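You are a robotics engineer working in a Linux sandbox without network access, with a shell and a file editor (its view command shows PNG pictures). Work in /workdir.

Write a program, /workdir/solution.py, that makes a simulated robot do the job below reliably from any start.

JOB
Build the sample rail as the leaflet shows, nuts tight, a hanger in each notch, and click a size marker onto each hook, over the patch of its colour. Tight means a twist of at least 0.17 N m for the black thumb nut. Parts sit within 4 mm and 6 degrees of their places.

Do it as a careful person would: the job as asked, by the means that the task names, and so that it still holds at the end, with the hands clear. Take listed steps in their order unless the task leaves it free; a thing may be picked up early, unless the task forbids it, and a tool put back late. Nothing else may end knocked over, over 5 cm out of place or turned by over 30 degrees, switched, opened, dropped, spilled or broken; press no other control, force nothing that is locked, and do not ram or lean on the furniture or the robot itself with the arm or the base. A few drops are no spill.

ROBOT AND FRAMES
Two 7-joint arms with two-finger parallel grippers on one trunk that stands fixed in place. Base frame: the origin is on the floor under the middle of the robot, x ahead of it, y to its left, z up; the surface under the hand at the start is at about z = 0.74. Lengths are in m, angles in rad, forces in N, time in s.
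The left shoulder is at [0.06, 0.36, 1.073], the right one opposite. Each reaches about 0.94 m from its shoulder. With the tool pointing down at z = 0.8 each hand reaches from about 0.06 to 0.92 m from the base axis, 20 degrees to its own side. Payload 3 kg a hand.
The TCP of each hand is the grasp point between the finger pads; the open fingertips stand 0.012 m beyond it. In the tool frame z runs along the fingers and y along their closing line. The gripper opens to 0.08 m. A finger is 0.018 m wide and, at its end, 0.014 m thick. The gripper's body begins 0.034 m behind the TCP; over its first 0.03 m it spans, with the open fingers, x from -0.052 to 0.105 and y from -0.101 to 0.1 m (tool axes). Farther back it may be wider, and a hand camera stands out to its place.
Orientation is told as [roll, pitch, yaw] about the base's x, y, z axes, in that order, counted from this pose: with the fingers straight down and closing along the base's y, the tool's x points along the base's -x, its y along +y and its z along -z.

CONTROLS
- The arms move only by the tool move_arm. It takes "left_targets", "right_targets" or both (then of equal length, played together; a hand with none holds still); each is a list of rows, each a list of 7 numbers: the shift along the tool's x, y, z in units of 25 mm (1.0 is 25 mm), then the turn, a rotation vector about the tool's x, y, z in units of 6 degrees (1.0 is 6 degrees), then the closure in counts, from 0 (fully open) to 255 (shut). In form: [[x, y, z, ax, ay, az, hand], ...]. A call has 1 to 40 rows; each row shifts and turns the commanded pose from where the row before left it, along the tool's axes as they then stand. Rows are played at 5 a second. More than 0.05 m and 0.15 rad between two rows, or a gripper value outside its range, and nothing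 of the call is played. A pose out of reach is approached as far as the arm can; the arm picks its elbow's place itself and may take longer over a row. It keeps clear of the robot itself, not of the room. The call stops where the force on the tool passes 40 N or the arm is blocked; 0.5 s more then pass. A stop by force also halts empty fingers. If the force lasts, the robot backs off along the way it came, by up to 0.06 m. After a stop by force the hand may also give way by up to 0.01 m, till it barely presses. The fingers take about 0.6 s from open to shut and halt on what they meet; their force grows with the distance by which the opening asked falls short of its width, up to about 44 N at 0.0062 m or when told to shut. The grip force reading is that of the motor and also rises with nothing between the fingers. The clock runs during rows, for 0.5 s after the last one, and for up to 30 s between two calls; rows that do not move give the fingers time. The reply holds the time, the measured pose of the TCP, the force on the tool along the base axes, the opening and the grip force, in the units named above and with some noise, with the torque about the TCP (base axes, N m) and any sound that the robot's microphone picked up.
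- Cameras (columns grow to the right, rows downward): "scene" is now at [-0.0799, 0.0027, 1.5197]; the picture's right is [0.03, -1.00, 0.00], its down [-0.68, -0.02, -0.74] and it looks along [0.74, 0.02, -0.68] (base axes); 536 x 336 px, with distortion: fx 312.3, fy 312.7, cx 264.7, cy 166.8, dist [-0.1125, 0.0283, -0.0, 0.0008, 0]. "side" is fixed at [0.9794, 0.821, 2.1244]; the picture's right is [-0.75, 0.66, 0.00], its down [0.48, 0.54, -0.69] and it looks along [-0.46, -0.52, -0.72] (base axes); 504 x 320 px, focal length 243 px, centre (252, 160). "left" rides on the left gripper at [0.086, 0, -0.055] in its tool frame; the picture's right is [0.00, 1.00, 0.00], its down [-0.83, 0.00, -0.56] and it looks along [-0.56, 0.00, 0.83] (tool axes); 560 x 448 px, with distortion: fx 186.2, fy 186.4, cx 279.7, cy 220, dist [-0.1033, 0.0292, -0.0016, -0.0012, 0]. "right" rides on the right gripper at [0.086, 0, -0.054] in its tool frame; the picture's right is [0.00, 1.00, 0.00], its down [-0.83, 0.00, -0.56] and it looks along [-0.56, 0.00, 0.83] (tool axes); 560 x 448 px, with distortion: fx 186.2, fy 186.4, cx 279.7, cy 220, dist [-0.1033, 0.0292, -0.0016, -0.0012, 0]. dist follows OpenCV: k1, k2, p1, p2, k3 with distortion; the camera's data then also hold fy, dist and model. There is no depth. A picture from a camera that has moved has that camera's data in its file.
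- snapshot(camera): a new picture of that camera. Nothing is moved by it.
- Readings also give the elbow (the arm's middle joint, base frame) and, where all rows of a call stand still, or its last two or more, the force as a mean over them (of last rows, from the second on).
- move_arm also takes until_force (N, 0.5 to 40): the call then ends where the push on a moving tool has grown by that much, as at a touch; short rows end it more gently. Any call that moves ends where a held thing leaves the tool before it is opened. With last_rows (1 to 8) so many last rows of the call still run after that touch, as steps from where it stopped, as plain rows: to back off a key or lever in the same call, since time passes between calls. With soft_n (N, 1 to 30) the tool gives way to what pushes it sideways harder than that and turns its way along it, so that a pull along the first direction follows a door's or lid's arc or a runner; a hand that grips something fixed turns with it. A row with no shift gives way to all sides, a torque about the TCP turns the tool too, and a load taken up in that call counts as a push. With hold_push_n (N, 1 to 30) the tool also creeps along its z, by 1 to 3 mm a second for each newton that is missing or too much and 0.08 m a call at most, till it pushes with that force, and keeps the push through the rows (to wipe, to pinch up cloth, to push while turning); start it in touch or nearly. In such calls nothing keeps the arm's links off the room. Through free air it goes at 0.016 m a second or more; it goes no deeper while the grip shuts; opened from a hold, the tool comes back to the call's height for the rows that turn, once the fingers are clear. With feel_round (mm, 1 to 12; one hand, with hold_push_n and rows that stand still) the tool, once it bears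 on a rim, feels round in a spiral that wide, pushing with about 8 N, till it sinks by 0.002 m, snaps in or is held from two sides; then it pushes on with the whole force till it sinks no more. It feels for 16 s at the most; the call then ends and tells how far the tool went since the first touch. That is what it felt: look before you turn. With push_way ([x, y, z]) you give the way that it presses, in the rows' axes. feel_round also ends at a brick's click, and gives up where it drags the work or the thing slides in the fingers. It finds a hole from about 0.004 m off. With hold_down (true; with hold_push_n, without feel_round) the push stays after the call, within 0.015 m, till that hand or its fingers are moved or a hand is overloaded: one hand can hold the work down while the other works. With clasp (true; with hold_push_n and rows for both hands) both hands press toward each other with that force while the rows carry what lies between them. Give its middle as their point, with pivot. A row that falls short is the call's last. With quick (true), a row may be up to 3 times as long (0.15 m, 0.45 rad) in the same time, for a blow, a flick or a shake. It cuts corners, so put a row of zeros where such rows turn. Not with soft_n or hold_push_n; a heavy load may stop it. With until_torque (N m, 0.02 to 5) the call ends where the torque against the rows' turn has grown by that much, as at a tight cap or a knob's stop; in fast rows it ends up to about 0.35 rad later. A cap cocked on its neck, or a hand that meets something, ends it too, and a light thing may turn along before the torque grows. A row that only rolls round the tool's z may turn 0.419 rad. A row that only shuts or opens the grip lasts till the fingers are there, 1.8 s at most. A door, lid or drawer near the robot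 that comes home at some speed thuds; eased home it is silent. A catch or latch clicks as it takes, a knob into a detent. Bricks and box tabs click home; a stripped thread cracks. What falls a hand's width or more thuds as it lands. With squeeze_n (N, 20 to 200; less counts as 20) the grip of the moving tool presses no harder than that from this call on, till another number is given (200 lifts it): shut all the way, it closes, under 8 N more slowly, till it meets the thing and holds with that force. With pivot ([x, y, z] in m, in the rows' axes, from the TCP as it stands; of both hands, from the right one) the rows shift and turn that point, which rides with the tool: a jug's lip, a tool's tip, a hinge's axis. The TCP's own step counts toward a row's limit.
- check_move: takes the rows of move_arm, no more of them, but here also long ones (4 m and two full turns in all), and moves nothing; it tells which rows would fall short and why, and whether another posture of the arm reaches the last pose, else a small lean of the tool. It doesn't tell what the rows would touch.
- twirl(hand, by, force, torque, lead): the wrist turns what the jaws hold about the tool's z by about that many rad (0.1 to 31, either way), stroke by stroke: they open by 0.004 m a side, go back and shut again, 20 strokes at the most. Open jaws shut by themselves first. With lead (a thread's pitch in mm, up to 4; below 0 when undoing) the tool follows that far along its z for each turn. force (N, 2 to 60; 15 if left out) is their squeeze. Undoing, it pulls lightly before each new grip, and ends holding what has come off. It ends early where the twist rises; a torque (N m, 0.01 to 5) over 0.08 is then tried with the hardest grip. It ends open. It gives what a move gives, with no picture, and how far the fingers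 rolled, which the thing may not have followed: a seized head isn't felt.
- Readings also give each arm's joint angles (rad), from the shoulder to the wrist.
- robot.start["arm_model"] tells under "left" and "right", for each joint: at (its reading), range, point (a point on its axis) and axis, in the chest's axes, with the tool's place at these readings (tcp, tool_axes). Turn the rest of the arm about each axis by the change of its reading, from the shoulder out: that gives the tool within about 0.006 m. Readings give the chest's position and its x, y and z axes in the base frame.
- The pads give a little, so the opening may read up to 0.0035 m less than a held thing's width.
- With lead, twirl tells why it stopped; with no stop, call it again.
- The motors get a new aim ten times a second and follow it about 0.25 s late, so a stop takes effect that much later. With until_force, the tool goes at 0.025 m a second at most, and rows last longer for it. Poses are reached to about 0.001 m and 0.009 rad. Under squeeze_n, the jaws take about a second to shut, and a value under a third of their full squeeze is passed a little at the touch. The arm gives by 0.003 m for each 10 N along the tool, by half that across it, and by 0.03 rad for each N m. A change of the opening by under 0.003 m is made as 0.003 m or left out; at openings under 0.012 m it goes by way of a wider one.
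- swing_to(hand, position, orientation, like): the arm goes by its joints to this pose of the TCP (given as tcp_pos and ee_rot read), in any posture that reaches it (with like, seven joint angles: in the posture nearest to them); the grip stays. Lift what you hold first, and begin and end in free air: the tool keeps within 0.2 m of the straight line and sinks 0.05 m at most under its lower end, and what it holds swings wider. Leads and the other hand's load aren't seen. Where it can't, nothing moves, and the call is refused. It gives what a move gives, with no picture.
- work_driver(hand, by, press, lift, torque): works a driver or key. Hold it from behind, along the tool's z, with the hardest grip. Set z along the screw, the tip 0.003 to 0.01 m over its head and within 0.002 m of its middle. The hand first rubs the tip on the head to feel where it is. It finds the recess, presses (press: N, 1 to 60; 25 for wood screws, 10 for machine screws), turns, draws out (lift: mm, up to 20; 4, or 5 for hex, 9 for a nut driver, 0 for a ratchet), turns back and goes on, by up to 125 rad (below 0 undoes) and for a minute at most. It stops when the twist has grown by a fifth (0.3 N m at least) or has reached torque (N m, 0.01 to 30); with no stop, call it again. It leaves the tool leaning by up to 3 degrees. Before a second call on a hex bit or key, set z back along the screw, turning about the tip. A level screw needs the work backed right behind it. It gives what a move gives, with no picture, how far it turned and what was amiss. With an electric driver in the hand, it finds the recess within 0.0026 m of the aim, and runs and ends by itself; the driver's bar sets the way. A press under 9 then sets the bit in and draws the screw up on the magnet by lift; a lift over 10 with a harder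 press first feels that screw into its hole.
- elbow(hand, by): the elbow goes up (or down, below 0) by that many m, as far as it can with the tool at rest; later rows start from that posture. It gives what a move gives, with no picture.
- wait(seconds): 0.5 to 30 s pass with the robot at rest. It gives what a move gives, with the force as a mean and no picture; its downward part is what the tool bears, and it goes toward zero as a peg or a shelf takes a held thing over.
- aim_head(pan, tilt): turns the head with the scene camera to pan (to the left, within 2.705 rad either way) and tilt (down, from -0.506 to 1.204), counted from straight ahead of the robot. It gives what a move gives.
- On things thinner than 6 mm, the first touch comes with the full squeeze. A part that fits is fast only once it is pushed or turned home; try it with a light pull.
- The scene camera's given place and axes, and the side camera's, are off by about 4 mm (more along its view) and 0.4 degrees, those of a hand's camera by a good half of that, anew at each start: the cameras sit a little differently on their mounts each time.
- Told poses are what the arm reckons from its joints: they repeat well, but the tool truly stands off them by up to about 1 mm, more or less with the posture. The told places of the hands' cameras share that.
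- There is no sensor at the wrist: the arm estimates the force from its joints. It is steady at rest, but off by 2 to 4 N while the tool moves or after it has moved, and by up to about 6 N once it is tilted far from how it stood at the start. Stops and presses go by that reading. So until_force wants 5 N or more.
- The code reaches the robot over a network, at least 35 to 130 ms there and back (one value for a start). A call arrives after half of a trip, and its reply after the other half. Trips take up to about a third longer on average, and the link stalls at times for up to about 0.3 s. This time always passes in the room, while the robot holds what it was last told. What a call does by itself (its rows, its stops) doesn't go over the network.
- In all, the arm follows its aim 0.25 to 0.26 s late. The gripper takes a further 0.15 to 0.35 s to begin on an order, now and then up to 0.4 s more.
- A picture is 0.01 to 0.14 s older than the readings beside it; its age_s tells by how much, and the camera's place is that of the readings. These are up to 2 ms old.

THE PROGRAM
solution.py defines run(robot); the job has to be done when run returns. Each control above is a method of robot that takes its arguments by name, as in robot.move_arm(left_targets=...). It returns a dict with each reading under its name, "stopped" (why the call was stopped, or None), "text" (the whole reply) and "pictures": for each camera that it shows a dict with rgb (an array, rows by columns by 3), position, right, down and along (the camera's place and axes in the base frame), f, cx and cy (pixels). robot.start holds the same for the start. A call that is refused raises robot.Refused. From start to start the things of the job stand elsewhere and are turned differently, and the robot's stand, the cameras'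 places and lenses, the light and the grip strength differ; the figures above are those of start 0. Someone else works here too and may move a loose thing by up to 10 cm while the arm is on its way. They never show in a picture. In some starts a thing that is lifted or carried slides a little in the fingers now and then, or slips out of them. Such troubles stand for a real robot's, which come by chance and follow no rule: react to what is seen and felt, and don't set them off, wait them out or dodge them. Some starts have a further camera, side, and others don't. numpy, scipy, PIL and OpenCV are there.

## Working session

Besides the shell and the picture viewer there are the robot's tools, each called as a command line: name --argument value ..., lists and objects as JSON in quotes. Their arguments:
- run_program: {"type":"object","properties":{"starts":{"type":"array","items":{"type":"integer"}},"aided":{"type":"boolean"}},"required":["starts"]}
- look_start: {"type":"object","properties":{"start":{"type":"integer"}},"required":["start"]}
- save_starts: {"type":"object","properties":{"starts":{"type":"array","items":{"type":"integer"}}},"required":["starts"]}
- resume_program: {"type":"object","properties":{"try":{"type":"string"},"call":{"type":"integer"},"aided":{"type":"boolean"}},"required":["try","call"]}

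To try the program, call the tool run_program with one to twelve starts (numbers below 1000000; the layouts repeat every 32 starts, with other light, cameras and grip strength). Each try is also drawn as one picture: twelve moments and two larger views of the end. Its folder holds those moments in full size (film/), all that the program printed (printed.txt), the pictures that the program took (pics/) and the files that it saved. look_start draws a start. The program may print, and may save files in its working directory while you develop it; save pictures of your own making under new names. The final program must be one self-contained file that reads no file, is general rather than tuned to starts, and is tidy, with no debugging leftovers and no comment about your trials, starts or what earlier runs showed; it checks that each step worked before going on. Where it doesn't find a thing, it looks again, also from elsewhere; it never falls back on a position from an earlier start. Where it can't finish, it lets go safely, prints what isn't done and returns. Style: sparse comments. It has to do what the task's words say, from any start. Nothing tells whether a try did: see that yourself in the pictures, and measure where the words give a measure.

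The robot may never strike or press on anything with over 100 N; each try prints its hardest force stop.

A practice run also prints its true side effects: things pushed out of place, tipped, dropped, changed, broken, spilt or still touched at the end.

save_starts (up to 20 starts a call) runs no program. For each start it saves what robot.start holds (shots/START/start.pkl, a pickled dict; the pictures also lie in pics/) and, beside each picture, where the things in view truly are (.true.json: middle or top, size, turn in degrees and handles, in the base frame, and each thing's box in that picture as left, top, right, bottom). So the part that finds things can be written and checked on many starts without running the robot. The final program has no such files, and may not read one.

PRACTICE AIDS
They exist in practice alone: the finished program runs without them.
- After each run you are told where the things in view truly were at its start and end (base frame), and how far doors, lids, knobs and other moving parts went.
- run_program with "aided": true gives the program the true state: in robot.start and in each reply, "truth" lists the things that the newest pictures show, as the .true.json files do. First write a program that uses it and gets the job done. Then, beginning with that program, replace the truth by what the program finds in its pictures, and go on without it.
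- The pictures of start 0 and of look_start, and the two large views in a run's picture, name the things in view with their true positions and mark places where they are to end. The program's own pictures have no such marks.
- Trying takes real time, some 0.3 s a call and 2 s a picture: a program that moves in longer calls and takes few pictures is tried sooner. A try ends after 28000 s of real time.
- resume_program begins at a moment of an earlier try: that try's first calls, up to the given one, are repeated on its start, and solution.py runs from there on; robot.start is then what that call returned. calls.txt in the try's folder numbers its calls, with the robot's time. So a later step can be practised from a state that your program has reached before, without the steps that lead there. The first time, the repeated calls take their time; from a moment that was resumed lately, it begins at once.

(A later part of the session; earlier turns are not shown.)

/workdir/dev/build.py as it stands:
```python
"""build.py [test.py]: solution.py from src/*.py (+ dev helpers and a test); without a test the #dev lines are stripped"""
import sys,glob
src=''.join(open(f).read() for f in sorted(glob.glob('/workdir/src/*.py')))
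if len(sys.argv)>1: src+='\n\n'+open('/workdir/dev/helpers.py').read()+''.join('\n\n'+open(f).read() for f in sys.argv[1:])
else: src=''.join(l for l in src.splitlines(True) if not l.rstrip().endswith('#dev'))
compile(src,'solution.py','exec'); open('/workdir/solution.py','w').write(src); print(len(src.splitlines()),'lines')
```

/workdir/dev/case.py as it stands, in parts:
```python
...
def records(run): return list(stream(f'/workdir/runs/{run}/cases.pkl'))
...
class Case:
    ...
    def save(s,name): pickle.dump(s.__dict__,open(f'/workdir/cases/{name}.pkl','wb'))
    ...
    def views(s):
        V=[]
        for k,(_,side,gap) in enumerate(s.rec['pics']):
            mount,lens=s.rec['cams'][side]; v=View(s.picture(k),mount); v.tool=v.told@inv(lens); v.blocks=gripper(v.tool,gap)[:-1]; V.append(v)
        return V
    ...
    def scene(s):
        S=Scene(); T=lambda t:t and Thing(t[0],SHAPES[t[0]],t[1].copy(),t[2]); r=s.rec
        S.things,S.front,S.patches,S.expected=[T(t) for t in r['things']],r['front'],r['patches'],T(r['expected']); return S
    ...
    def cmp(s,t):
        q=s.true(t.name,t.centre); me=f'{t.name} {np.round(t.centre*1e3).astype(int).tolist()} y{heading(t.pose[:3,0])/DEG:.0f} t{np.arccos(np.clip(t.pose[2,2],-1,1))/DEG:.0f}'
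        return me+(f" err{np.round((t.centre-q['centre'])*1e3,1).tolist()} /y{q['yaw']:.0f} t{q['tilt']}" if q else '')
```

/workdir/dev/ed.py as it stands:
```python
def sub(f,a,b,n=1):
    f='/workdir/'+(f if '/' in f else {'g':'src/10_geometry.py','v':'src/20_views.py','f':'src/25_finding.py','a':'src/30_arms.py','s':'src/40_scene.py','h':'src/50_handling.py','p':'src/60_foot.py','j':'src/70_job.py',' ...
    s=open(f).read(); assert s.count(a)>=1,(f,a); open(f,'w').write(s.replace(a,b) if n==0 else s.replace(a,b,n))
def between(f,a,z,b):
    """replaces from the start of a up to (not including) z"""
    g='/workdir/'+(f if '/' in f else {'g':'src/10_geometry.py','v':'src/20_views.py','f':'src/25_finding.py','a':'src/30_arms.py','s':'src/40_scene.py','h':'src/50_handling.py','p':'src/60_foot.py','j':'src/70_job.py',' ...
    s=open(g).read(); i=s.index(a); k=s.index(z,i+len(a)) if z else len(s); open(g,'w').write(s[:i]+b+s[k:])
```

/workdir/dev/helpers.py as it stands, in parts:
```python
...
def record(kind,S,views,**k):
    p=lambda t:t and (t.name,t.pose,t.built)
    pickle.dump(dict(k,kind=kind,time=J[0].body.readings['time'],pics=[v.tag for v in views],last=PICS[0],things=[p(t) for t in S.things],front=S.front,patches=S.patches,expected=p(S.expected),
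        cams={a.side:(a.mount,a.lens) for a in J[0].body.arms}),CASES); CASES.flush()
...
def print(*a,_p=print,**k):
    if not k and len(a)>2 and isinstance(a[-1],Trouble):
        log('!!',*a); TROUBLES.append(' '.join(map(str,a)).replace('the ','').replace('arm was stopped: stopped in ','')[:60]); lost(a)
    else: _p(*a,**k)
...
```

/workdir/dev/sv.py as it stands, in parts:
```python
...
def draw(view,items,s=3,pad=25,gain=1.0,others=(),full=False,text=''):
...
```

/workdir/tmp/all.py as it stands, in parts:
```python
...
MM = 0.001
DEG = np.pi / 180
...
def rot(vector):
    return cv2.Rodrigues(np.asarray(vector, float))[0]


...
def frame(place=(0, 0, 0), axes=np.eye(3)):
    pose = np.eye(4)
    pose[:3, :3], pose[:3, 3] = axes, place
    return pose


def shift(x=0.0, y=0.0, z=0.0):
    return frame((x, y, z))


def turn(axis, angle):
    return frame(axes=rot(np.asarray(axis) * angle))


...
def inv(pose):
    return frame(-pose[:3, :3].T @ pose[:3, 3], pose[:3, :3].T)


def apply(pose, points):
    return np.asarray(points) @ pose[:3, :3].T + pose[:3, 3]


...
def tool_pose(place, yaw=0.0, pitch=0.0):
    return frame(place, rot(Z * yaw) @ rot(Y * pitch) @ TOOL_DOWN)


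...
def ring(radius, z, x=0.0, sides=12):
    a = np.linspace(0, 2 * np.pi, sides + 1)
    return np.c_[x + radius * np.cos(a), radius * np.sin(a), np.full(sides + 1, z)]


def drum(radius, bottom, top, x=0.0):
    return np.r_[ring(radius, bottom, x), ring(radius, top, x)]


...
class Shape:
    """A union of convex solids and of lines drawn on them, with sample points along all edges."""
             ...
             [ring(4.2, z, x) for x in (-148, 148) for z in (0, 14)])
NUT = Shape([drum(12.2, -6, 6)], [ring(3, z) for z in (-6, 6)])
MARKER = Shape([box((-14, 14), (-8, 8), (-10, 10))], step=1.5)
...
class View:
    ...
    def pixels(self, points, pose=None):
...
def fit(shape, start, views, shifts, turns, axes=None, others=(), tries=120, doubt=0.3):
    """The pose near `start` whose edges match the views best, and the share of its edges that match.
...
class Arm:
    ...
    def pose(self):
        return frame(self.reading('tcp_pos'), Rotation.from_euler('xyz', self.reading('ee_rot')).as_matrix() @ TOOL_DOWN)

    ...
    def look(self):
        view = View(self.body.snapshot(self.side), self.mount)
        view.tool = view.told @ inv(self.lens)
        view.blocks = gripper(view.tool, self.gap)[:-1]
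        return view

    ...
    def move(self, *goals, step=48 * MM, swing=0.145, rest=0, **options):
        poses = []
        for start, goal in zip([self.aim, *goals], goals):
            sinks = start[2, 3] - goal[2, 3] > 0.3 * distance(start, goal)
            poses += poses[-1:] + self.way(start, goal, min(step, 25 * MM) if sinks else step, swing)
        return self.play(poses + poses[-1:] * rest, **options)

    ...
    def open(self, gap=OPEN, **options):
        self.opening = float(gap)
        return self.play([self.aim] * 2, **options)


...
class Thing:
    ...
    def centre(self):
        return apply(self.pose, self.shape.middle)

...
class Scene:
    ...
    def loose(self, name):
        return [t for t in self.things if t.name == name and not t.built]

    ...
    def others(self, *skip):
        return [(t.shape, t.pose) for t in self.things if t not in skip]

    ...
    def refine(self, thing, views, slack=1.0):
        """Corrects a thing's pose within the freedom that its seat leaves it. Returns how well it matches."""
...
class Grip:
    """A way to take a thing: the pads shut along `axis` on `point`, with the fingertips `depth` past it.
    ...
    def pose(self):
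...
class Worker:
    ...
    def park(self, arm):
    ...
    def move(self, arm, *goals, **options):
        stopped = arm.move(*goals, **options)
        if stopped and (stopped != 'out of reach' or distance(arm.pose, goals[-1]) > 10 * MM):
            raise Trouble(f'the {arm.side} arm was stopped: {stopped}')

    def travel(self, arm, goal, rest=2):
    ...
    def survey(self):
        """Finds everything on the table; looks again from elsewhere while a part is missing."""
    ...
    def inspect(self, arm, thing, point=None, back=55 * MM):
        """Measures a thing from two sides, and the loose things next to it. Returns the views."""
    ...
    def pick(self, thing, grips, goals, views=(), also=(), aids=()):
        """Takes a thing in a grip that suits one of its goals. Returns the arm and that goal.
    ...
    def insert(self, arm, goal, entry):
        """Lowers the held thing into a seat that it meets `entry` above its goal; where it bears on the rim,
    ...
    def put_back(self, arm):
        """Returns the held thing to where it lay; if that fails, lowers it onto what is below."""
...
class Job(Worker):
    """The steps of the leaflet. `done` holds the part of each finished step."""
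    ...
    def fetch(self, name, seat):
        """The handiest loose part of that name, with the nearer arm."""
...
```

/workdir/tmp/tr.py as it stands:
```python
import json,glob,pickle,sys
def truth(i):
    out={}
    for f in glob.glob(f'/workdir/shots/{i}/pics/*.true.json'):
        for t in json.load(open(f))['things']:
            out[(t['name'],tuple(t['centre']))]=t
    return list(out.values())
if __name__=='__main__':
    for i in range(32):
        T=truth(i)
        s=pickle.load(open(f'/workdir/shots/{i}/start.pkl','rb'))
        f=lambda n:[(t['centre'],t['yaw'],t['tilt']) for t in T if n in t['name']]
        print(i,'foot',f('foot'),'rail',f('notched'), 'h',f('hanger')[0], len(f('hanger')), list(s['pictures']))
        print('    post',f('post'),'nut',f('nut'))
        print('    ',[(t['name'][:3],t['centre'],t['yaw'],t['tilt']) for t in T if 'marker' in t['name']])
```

View /workdir/tmp/a.png

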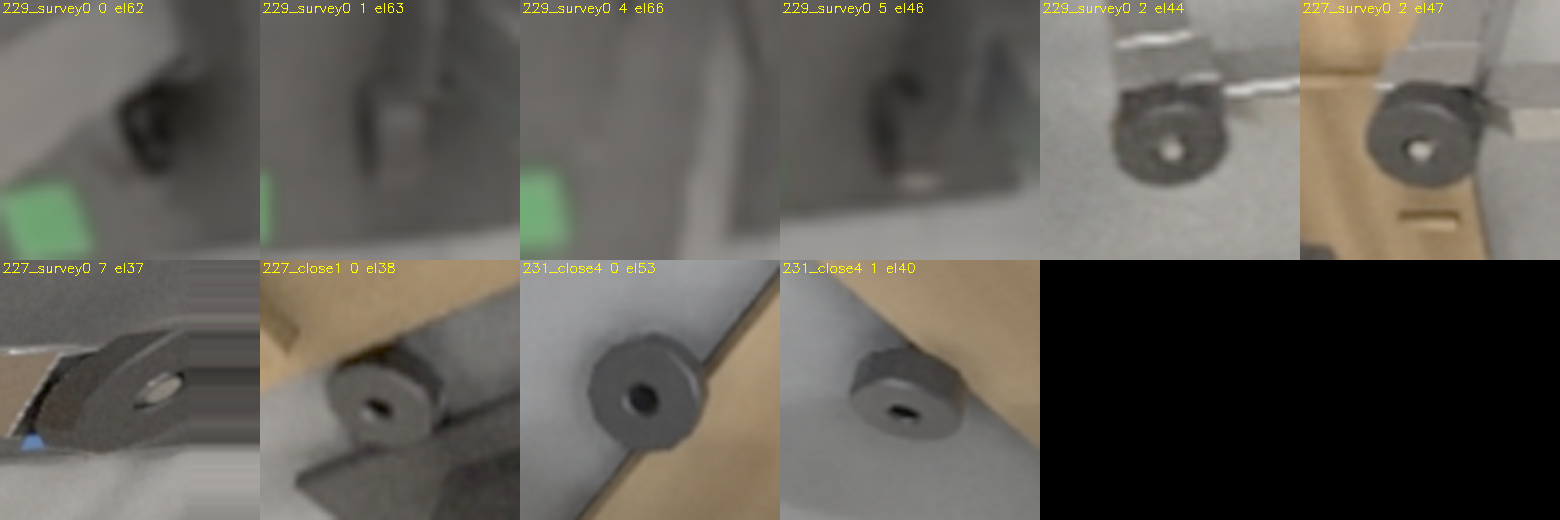

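```bash
cd /workdir && cat > tests/nutside.py <<'E'
def run(robot):
    J[0]=job=Job(robot); job.survey()
    nut,arm=job.fetch('nut',shift(.6,-.3,.75)); views=job.inspect(arm,nut)
    axes=[rot(Z*a*DEG)@X for a in range(0,360,15)]
    grips=[Grip(nut,np.zeros(3),a,24*MM,1.5*MM,-30) for a in axes]
    arm,_=job.pick(nut,grips,lambda g:[(0,shift(-.05,0,.06)@nut.pose)],views)
    arm.move(shift(-.05,0,.06)@arm.aim,rest=2); v=arm.look(); pickle.dump((v.rgb,v.pose,v.tool@arm.hold),open('nut.pkl','wb'))
    job.put_back(arm)
E
python dev/build.py tests/nutside.py
```

```text
2280 lines
```

run_program --starts '[7]' --aided true

```text
start 7: the program crashed; ended at 46 s after 19 calls; force stops 0; side effects: none; picture: runs/034_start7/film.png
truly, at the start (base frame, m): rail foot middle [0.751, 0.028, 0.759], turned 103.0 degrees; rail post middle [0.713, -0.25, 0.765], turned -90.0 degrees; rail post middle [0.713, -0.298, 0.765], turned -90.0 degrees; notched rail middle [0.755, -0.202, 0.765], turned 0.0 degrees; small hanger middle [0.766, 0.456, 0.812], turned -11.0 degrees; small hanger middle [0.759, 0.421, 0.812], turned -11.0 degrees; small hanger middle [0.752, 0.385, 0.812], turned -11.0 degrees; small hanger middle [0.746, 0.35, 0.812], turned -11.0 degrees; small hanger middle [0.739, 0.315, 0.812], turned -11.0 degrees; small hanger middle [0.732, 0.279, 0.812], turned -11.0 degrees; black thumb nut middle [0.861, -0.263, 0.754], turned 57.0 degrees; black thumb nut middle [0.668, -0.394, 0.748], turned -84.0 degrees; yellow size marker middle [0.782, -0.355, 0.758], turned 0.0 degrees; orange size marker middle [0.578, -0.376, 0.753], turned 47.0 degrees; red size marker middle [0.836, -0.355, 0.758], turned 0.0 degrees; purple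 size marker middle [0.832, -0.409, 0.75], turned -10.0 degrees
truly, at the end (base frame, m): rail foot middle [0.751, 0.028, 0.759], turned 103.0 degrees; rail post middle [0.713, -0.25, 0.765], turned -90.0 degrees; rail post middle [0.713, -0.298, 0.765], turned -90.0 degrees; notched rail middle [0.755, -0.202, 0.765], turned 0.0 degrees; small hanger middle [0.766, 0.456, 0.812], turned -11.0 degrees; small hanger middle [0.759, 0.421, 0.812], turned -11.0 degrees; small hanger middle [0.752, 0.385, 0.812], turned -11.0 degrees; small hanger middle [0.746, 0.35, 0.812], turned -11.0 degrees; small hanger middle [0.739, 0.315, 0.812], turned -11.0 degrees; small hanger middle [0.732, 0.279, 0.812], turned -11.0 degrees; black thumb nut middle [0.861, -0.263, 0.754], turned 57.0 degrees; black thumb nut middle [0.668, -0.394, 0.748], turned -84.0 degrees; yellow size marker middle [0.782, -0.355, 0.758], turned 0.0 degrees; orange size marker middle [0.578, -0.376, 0.753], turned 47.0 degrees; red size marker middle [0.836, -0.355, 0.758], turned 0.0 degrees; purple size marker middle [0.832, -0.409, 0.75], turned -10.0 degrees
Traceback (most recent call last):
  File "solution.py", line 2278, in run
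    arm,_=job.pick(nut,grips,lambda g:[(0,shift(-.05,0,.06)@nut.pose)],views)
          ~~~~~~~~^^^^^^^^^^^^^^^^^^^^^^^^^^^^^^^^^^^^^^^^^^^^^^^^^^^^^^^^^^^
  File "solution.py", line 2104, in <lambda>
    old=getattr(cls,name); setattr(cls,name,lambda self,*a,**k:f(old,self,*a,**k))
                                                               ~^^^^^^^^^^^^^^^^^
  File "solution.py", line 2147, in _
    t0=time.process_time(); arm,goal=old(self,t,*a,**k); g=arm.grip; log('  picked',g.axis.round(1),(g.point*1e3).round(),f'tilt{g.tilt/DEG:.0f}','->',ftool(arm,goal@inv(arm.hold)),f'cpu{time.process_time()-t0:.1f}'); return arm,goal
                                     ~~~^^^^^^^^^^^^^^^
  File "solution.py", line 1397, in pick
    self.take(arm, grip, views)
    ~~~~~~~~~^^^^^^^^^^^^^^^^^^
  File "solution.py", line 2104, in <lambda>
    old=getattr(cls,name); setattr(cls,name,lambda self,*a,**k:f(old,self,*a,**k))
                                                               ~^^^^^^^^^^^^^^^^^
  File "solution.py", line 2247, in _
    old(self,arm,g,*a)
    ~~~^^^^^^^^^^^^^^^
  File "solution.py", line 1384, in take
    self.grasp(arm, grip, views)
    ~~~~~~~~~~^^^^^^^^^^^^^^^^^^
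  File "solution.py", line 2104, in <lambda>
    old=getattr(cls,name); setattr(cls,name,lambda self,*a,**k:f(old,self,*a,**k))
                                                               ~^^^^^^^^^^^^^^^^^
  File "solution.py", line 2159, in _
    old(self,arm,*a); log('  grasp',f'gap{arm.gap*1e3:.1f}',arm.reading('gripper_force'),ftool(arm,arm.pose))
    ~~~^^^^^^^^^^^^^
  File "solution.py", line 1370, in grasp
    raise Missing(thing)
<run_path>.Missing: the nut is not where it should be
```

```bash
cd /workdir && cut -c1-200 runs/034_start7/log.txt | tail -4; cat > tmp/n2.py <<'E'
import sys; sys.path.insert(0,'/workdir/dev')
from case import *
r=records('034_start7')[-1]; c=Case('034_start7',r); c.save('7_hover'); S=c.scene(); t=S.things[r['index']]; S.refine(t,c.views); print(c.cmp(t))
ims=[]
for v in c.views:
    print(fit(NUT,t.pose,[v],.5,.2,others=S.others(t),tries=4)[1])
    uv=v.pixels(t.centre); R=int(.024*v.focal[0]/apply(inv(v.pose),t.centre)[2])
    im=cv2.getRectSubPix(v.rgb,(2*R,2*R),tuple(map(float,uv))); ims.append((255*(np.clip(cv2.resize(im,(360,360),interpolation=cv2.INTER_CUBIC),0,255)/255)**.6).astype(np.uint8)[:,:,::-1])
ims.append(cv2.resize(draw(v,[(NUT,t.pose)],s=5,pad=15,gain=1.5),(360,360)))
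cv2.imwrite('tmp/a.png',np.hstack(ims))
E
python tmp/n2.py
```

```text
19#12p5 survey 0.548 foot[750, 26, 760] leaf[1046, 30, 870] boar[756, -283, 748] rack[747, 365, 744] pegs[747, 365, 757] hang[732, 278, 812] hang[738, 314, 812] hang[759, 420, 811] hang[744, 349, 811]
40#16p7   refit 2 s0.76  nut [668, -395, 751] err[0.4, -0.5, 2.6] y-0.5 t25.4 /y-84 t25
46#19p8   refine 3 s0.75  nut [668, -394, 751] err[0.2, -0.3, 2.8] y-0.6 t26.5 /y-84 t25
nut [668, -394, 751] y-1 t27 err[0.2, -0.3, 2.8] /y-84 t25
0.6879399196469823
0.68034949758196
0.2914462889166148
```

View /workdir/tmp/a.png

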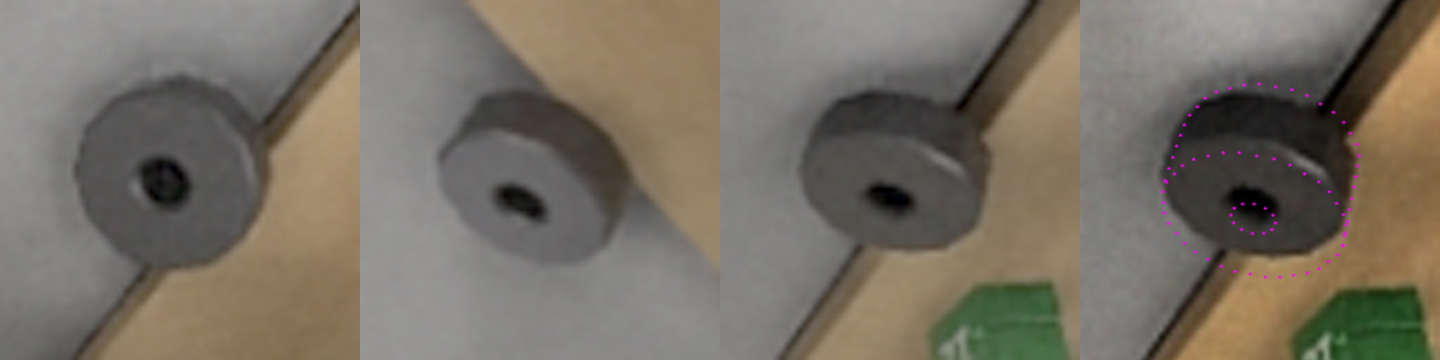

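```bash
cd /workdir && python - <<'E'
import sys; sys.path.insert(0,'dev')
from ed import *
sub('g','NUT = Shape([drum(12.2, -6, 6)], [ring(3, z) for z in (-6, 6)])','NUT = Shape([drum(12.2, -3, 6), drum(6, -6, -3)], [ring(3, z) for z in (-6, 6)])')
sub('tests/nutside.py','    job.put_back(arm)','''    home=arm.aim; job.travel(arm,tool_pose((.62,-.06,1.02),0,0)); arm.move(frame((.62,-.06,1.02),rot(X*70*DEG))@tool_pose((0,0,0)),rest=2); nut.pose=arm.pose@arm.hold
    o=arm.other
    for p,y in(((.62,.09,1.1),-90),((.70,.1,1.1),-60)):
        o.move(tool_pose(p,y*DEG)@turn(Y,0*DEG),rest=2); record('close',job.scene,[o.look()])
    job.park(o); job.put_back(arm)''')
sub('tests/nutside.py',"pickle.dump((v.rgb,v.pose,v.tool@arm.hold),open('nut.pkl','wb'))","nut.pose=v.tool@arm.hold; record('close',job.scene,[v])")
E
python dev/build.py tests/nutside.py
```

```text
2284 lines
```

run_program --starts '[7]' --aided true

```text
start 7: the program crashed; ended at 78 s after 35 calls; force stops 0; side effects: none; picture: runs/035_start7/film.png
truly, at the start (base frame, m): rail foot middle [0.751, 0.028, 0.759], turned 103.0 degrees; rail post middle [0.713, -0.25, 0.765], turned -90.0 degrees; rail post middle [0.713, -0.298, 0.765], turned -90.0 degrees; notched rail middle [0.755, -0.202, 0.765], turned 0.0 degrees; small hanger middle [0.766, 0.456, 0.812], turned -11.0 degrees; small hanger middle [0.759, 0.421, 0.812], turned -11.0 degrees; small hanger middle [0.752, 0.385, 0.812], turned -11.0 degrees; small hanger middle [0.746, 0.35, 0.812], turned -11.0 degrees; small hanger middle [0.739, 0.315, 0.812], turned -11.0 degrees; small hanger middle [0.732, 0.279, 0.812], turned -11.0 degrees; black thumb nut middle [0.861, -0.263, 0.754], turned 57.0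 degrees; black thumb nut middle [0.668, -0.394, 0.748], turned -84.0 degrees; yellow size marker middle [0.782, -0.355, 0.758], turned 0.0 degrees; orange size marker middle [0.578, -0.376, 0.753], turned 47.0 degrees; red size marker middle [0.836, -0.355, 0.758], turned 0.0 degrees; purple size marker middle [0.832, -0.409, 0.75], turned -10.0 degrees
truly, at the end (base frame, m): rail foot middle [0.751, 0.028, 0.759], turned 103.0 degrees; rail post middle [0.713, -0.25, 0.765], turned -90.0 degrees; rail post middle [0.713, -0.298, 0.765], turned -90.0 degrees; notched rail middle [0.755, -0.202, 0.765], turned 0.0 degrees; small hanger middle [0.766, 0.456, 0.812], turned -11.0 degrees; small hanger middle [0.759, 0.421, 0.812], turned -11.0 degrees; small hanger middle [0.752, 0.385, 0.812], turned -11.0 degrees; small hanger middle [0.746, 0.35, 0.812], turned -11.0 degrees; small hanger middle [0.739, 0.315, 0.812], turned -11.0 degrees; small hanger middle [0.732, 0.279, 0.812], turned -11.0 degrees; black thumb nut middle [0.861, -0.263, 0.754], turned 57.0 degrees; black thumb nut middle [0.664, -0.324, 0.758], turned 74.0 degrees; yellow size marker middle [0.782, -0.355, 0.758], turned 0.0 degrees; orange size marker middle [0.578, -0.376, 0.753], turned 47.0 degrees; red size marker middle [0.836, -0.355, 0.758], turned 0.0 degrees; purple size marker middle [0.832, -0.409, 0.75], turned -10.0 degrees
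Traceback (most recent call last):
  File "solution.py", line 2284, in run
    job.park(o); job.put_back(arm)
                 ~~~~~~~~~~~~^^^^^
  File "solution.py", line 1508, in put_back
    return self.set_down(arm, goal)
           ~~~~~~~~~~~~~^^^^^^^^^^^
  File "solution.py", line 1492, in set_down
    self.travel(arm, shift(z=30 * MM) @ goal @ inv(arm.hold))
    ~~~~~~~~~~~^^^^^^^^^^^^^^^^^^^^^^^^^^^^^^^^^^^^^^^^^^^^^^
  File "solution.py", line 1245, in travel
    self.move(arm, *way, rest=rest)
    ~~~~~~~~~^^^^^^^^^^^^^^^^^^^^^^
  File "solution.py", line 1237, in move
    raise Trouble(f'the {arm.side} arm was stopped: {stopped}')
<run_path>.Trouble: the right arm was stopped: stopped in row 18 (right hand): the held thing left the tool; the commanded pose is now the measured one
```

```bash
cd /workdir && cut -c1-200 runs/035_start7/log.txt | tail -7; cat > tmp/n2.py <<'E'
import sys; sys.path.insert(0,'/workdir/dev')
from case import *
ims=[]
for r in records('035_start7'):
  if r['kind']=='close':
    c=Case('035_start7',r); S=c.scene(); t=max(S.loose('nut'),key=lambda t:t.centre[2]); print(c.cmp(t)); v=c.views[0]
    uv=v.pixels(t.centre); R=int(.024*v.focal[0]/apply(inv(v.pose),t.centre)[2])
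    im=cv2.getRectSubPix(v.rgb,(2*R,2*R),tuple(map(float,uv))); ims.append((255*(np.clip(cv2.resize(im,(400,400),interpolation=cv2.INTER_CUBIC),0,255)/255)**.6).astype(np.uint8)[:,:,::-1])
cv2.imwrite('tmp/a.png',np.hstack(ims))
E
python tmp/n2.py
```

```text
21#12p5 survey 0.549 foot[750, 26, 760] leaf[1048, 31, 870] boar[756, -283, 748] rack[747, 365, 744] pegs[747, 365, 757] hang[732, 278, 812] hang[738, 314, 812] hang[759, 420, 811] hang[751, 381, 812]
44#16p7   refit 2 s0.79  nut [668, -395, 748] err[0.3, -0.7, 0.5] y-0.4 t25.4 /y-84 t25
51#19p7   elbow {'hand': 'right', 'by': 0.018503807186450727} None
52#21p8   refine 3 s0.80  nut [668, -395, 749] err[0.2, -0.6, 0.6] y-0.5 t25.8 /y-84 t25
57#24p8   grasp gap22.8 39.8 r[670, -396, 763] lean[25, -20] spin31
58#25p8   picked [-0.5  0.9  0. ] [0. 0. 0.] tilt-30 -> r[621, -398, 822] lean[29, -16] spin30 cpu0.3
78#35p11    ['stopped in row 18 (right hand): the held thing left the tool; the commanded pose is now the measured one'] [[-0.9, -0.3, -1.1]]
nut [617, -395, 833] y0 t23 err[0.5, -1.1, -0.1] /y-84 t25
nut [612, -49, 1016] y-3 t70 err[0.4, -1.0, 0.7] /y-144 t75
nut [612, -49, 1016] y-3 t70 err[0.4, -1.0, -0.3] /y-144 t75
```

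View /workdir/tmp/a.png

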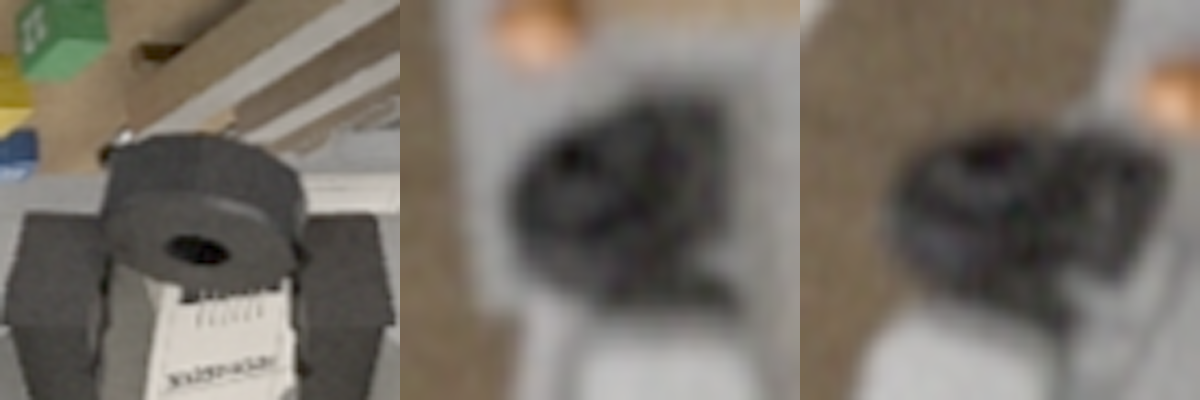

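```bash
cd /workdir; cat dev/mc.py; cat dev/replay.py | head -40; sed -n 1,75p dev/dry.py | cut -c1-220
```

```text
"""mc.py RUN TIME SEEDS...: fallen hangers in a saved state"""
from replay import *
def drop(S,h,rng):
    others=S.others(h)
    for _ in range(999):
        xy=np.array([rng.uniform(S.front+.06,.86),rng.uniform(.0,.55)]); A=flat(0,0,0,rng.uniform(0,7))@turn(X,rng.choice([-1,1])*np.pi/2); best=None
        for a,b in itertools.product([0,*rng.uniform(-15,15,6)],[0,*rng.uniform(-50,50,8)]):
            p=shift(*xy)@resting(HANGER,A@turn(Z,0)@turn(X,b*DEG)@turn(Z,a*DEG),0.0)
            for z in np.arange(0,.032,.002):
                if clearance([(HANGER,shift(z=z+1e-4)@p)],others,.001)>=0:
                    c=apply(shift(z=z)@p,HANGER_CORE.mean(0))[2]
                    if best is None or c<best[0]: best=(c,shift(z=z)@p)
                    break
            if best and best[0]<TABLE+.005: break
        if best: return best[1]
if __name__=='__main__':
  V[0]='v' in sys.argv; explain() if V[0] else 0
  for seed in [int(a) for a in sys.argv[3:] if a!='v']:
    job=revive(sys.argv[1],float(sys.argv[2])); S=job.scene; rng=np.random.default_rng(seed); N.clear(); job.failed=[]
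    if not any(t.name=='pegs' for t in S.things): S.things.append(Thing('pegs',PEGS,S.the('rack').pose))
    h=min(S.loose('hanger'),key=lambda t:t.centre[1]); h.pose=drop(S,h,rng); job.fetch=lambda *a:(h,job.body.nearer_arm(h.centre)); d=f'{np.round(h.centre*1e3)} yaw{heading(h.pose[:3,0])/DEG:.0f} tilt{np.arccos(h.pose[2,2])/DEG:.0f}'; t0=time.process_time()
    for a in job.body.arms: job.park(a)
    G0=[]; old=job.grasp; job.grasp=lambda arm,g,*a:(G0.append(f'{arm.side[0]}{np.round(g.point*1e3)}{np.round(g.axis,1)}t{g.tilt/DEG:.0f}'),old(arm,g,*a))
    try: job.perform(job.to_do()[0]); r='ok'
    except Trouble as e: r=f'!! {e}'
    print(seed,d,r,*G0,f'cpu{time.process_time()-t0:.0f}',LOG[:1],flush=True); LOG.clear()
"""replay.py RUN TIME [N]: the next N steps of a saved state, with the dry robot"""
from dry import *
class U(pickle.Unpickler):
    def persistent_load(s,k): return None if k=='robot' else G[k]
def revive(run,t):
    f=min(glob.glob(f'/workdir/runs/{run}/state_*.pkl'),key=lambda f:abs(float(f.split('_')[-1][:-4])-t)); old=U(open(f,'rb')).load()[0]
    rb=Robot(0); job=Job(rb); job.scene,job.done,job.failed=old.scene,old.done,old.failed; rb.r.update({k:v for k,v in old.body.readings.items() if k not in('text','stopped')}); job.body.readings.update(rb.r)
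    for a,b in zip(job.body.arms,old.body.arms): a.chain,a.aim=b.chain,b.aim
    for t in job.scene.things: t.__dict__={**Thing(t.name,t.shape,t.pose).__dict__,**t.__dict__}
    rb.chain={a.side:a.chain for a in job.body.arms}; return job
if __name__=='__main__':
    V[0]=1; explain(); job=revive(sys.argv[1],float(sys.argv[2]))
    for k in range(int(sys.argv[3]) if sys.argv[3:] else 1):
        try: job.perform(job.to_do()[0])
        except Trouble as e: print('!!',e); break
"""dry.py START...: the whole job with perfect vision and plain kinematics"""
import sys,types,copy,warnings; warnings.simplefilter("ignore"); sys.path.insert(0,'/workdir/dev')
from sv import *
from tr import truth
import sv
def named(T,n): return [t for t in T if n in t['name']]
class Robot:
    class Refused(Exception): pass
    def __init__(s,i):
        s.start=pickle.load(open(f'/workdir/shots/{i}/start.pkl','rb')); s.r={k:v for k,v in s.start.items() if k!='pictures'}; s.r.update(text='heard: snap',stopped=None); s.block={}; s.chain={}
    def put(s,h,p,M):
        s.r[h+'_tcp_pos']=list(p); s.r[h+'_ee_rot']=Rotation.from_matrix(M@TOOL_DOWN).as_euler('xyz').tolist()
        c=s.chain[h]; room,q,_=c.solve([frame(p,M)]); s.r[h+'_joint angles']=q[0]; s.r[h+'_elbow']=c.forward(q)[1][0,3]
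        if room[0]<-0.1: LOG.append(f'unreach {h} {np.round(p,3)} {room[0]:.2f}')
    def move_arm(s,**k):
        for h in('left','right'):
            if h+'_targets' not in k: continue
            p=np.array(s.r[h+'_tcp_pos']); M=Rotation.from_euler('xyz',s.r[h+'_ee_rot']).as_matrix()@TOOL_DOWN
            for row in k[h+'_targets']:
                assert np.linalg.norm(row[:3])<=2.0 and np.linalg.norm(row[3:6])*6*DEG<=0.15,row
                p=p+M@np.array(row[:3])*.025; M=M@rot(np.radians(row[3:6])*6); s.r['time']+=.2
                s.r[h+'_finger_gap']=max(.08*(1-row[6]/255),s.block.get(h,0))
            s.put(h,p,M)
        s.r['time']+=.6; return dict(s.r)
    def swing_to(s,hand,position,orientation,like): s.put(hand,position,TOOL_DOWN); return dict(s.r)
    def elbow(s,**k): return dict(s.r)
    def twirl(s,**k): return dict(s.r,stopped='rose to the torque')
    def snapshot(s,camera): return dict(s.r,pictures={camera:s.start['pictures'][camera]})
LOG=[]; G=sv.__dict__; REALFIT=fit
G['fit']=lambda shape,start,*a,**k:(start,0.8)
G['camera_mount']=lambda *a:np.eye(4)
Arm.look=lambda s:types.SimpleNamespace(tool=s.pose,blocks=[])
def settle(S,t):
    axes=np.r_[t.pose[:3,:3].T,-t.pose[:3,:3].T]; up=axes[axes[:,2].argmax()]; p=turned_about(t.centre,aligning(up,Z),t.pose)
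    t.pose=shift(z=TABLE+S.support(t.centre)-bounds([(t.shape,p)])[0,0,2])@p
def refit(S,t,v,*a):
    return 0.8
Scene.refit=Scene.refine=refit; Scene.update=lambda *a:None
def wrapm(cls,name):
    def deco(f):
        old=getattr(cls,name); setattr(cls,name,lambda self,*a,**k:f(old,self,*a,**k))
    return deco
@wrapm(Worker,'grasp')
def _(old,s,arm,g,*a):
    s.body.robot.block[arm.side]=g.width; old(s,arm,g,*a); N[g.thing.name if g.thing.shape is not MARKER else 'marker']+=1
@wrapm(Worker,'release')
def _(old,s,arm,*a):
    s.body.robot.block[arm.side]=0; t=arm.held; old(s,arm,*a)
    if t.shape is MARKER and t.centre[2]<.78: settle(s.scene,t)
def ftool(a,T):
    l,s=a.lean_and_spin(T); return f'{a.side[0]}{np.round(T[:3,3]*1e3).astype(int).tolist()} lean{np.round(l[:2]/DEG).astype(int).tolist()} spin{s/DEG:.0f}'
@wrapm(Worker,'pick')
def _(old,s,t,*a,**k):
    t0=time.process_time(); arm,goal=old(s,t,*a,**k); g=arm.grip
    if V[0]: print('  picked',t.name,g.axis.round(1),f'tilt{g.tilt/DEG:.0f}',ftool(arm,arm.pose),'->',ftool(arm,goal@inv(arm.hold)),f'cpu{time.process_time()-t0:.1f}')
    return arm,goal
@wrapm(Worker,'hold_out')
def _(old,s,t,*a):
    h=old(s,t,*a); N['handover']+=1
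    if V[0]: print('  held out',ftool(h,h.pose),show(t.pose))
    return h
@wrapm(Worker,'travel')
def _(old,s,arm,goal,*a):
    w=arm.held and s.route(arm,goal)
    if w:
        TOP.append((arm.held.shape is MARKER and goal[2,3]<.85,max(p[2,3] for p in w)))
        if V[0]: print(f'  carry top{TOP[-1][1]*1e3:.0f}')
    old(s,arm,goal,*a)
N=collections.Counter(); V=[0]; TOP=[]
FRONT={}
def make(i):
    T=truth(i); rb=Robot(i); job=Job(rb); rb.chain={a.side:a.chain for a in job.body.arms}; S=job.scene; A=lambda n,sh,p:S.things.append(Thing(n,sh,p)); rng=np.random.default_rng(i)
    t=named(T,'foot')[0]; A('foot',FOOT,flat(*t['centre'][:2],TABLE,t['yaw']*DEG))
    t=max(named(T,'post'),key=lambda t:t['centre'][1]); B=flat(*t['centre'][:2],TABLE,wrap(t['yaw']+90,180)*DEG)@shift(.041,-.030); A('board',BOARD,B)
    for k in(0,1): A('post',POST,B@shift(-.041,.030-.0475*k,-TABLE)@resting(POST,LYING,RIB_TOP))
```

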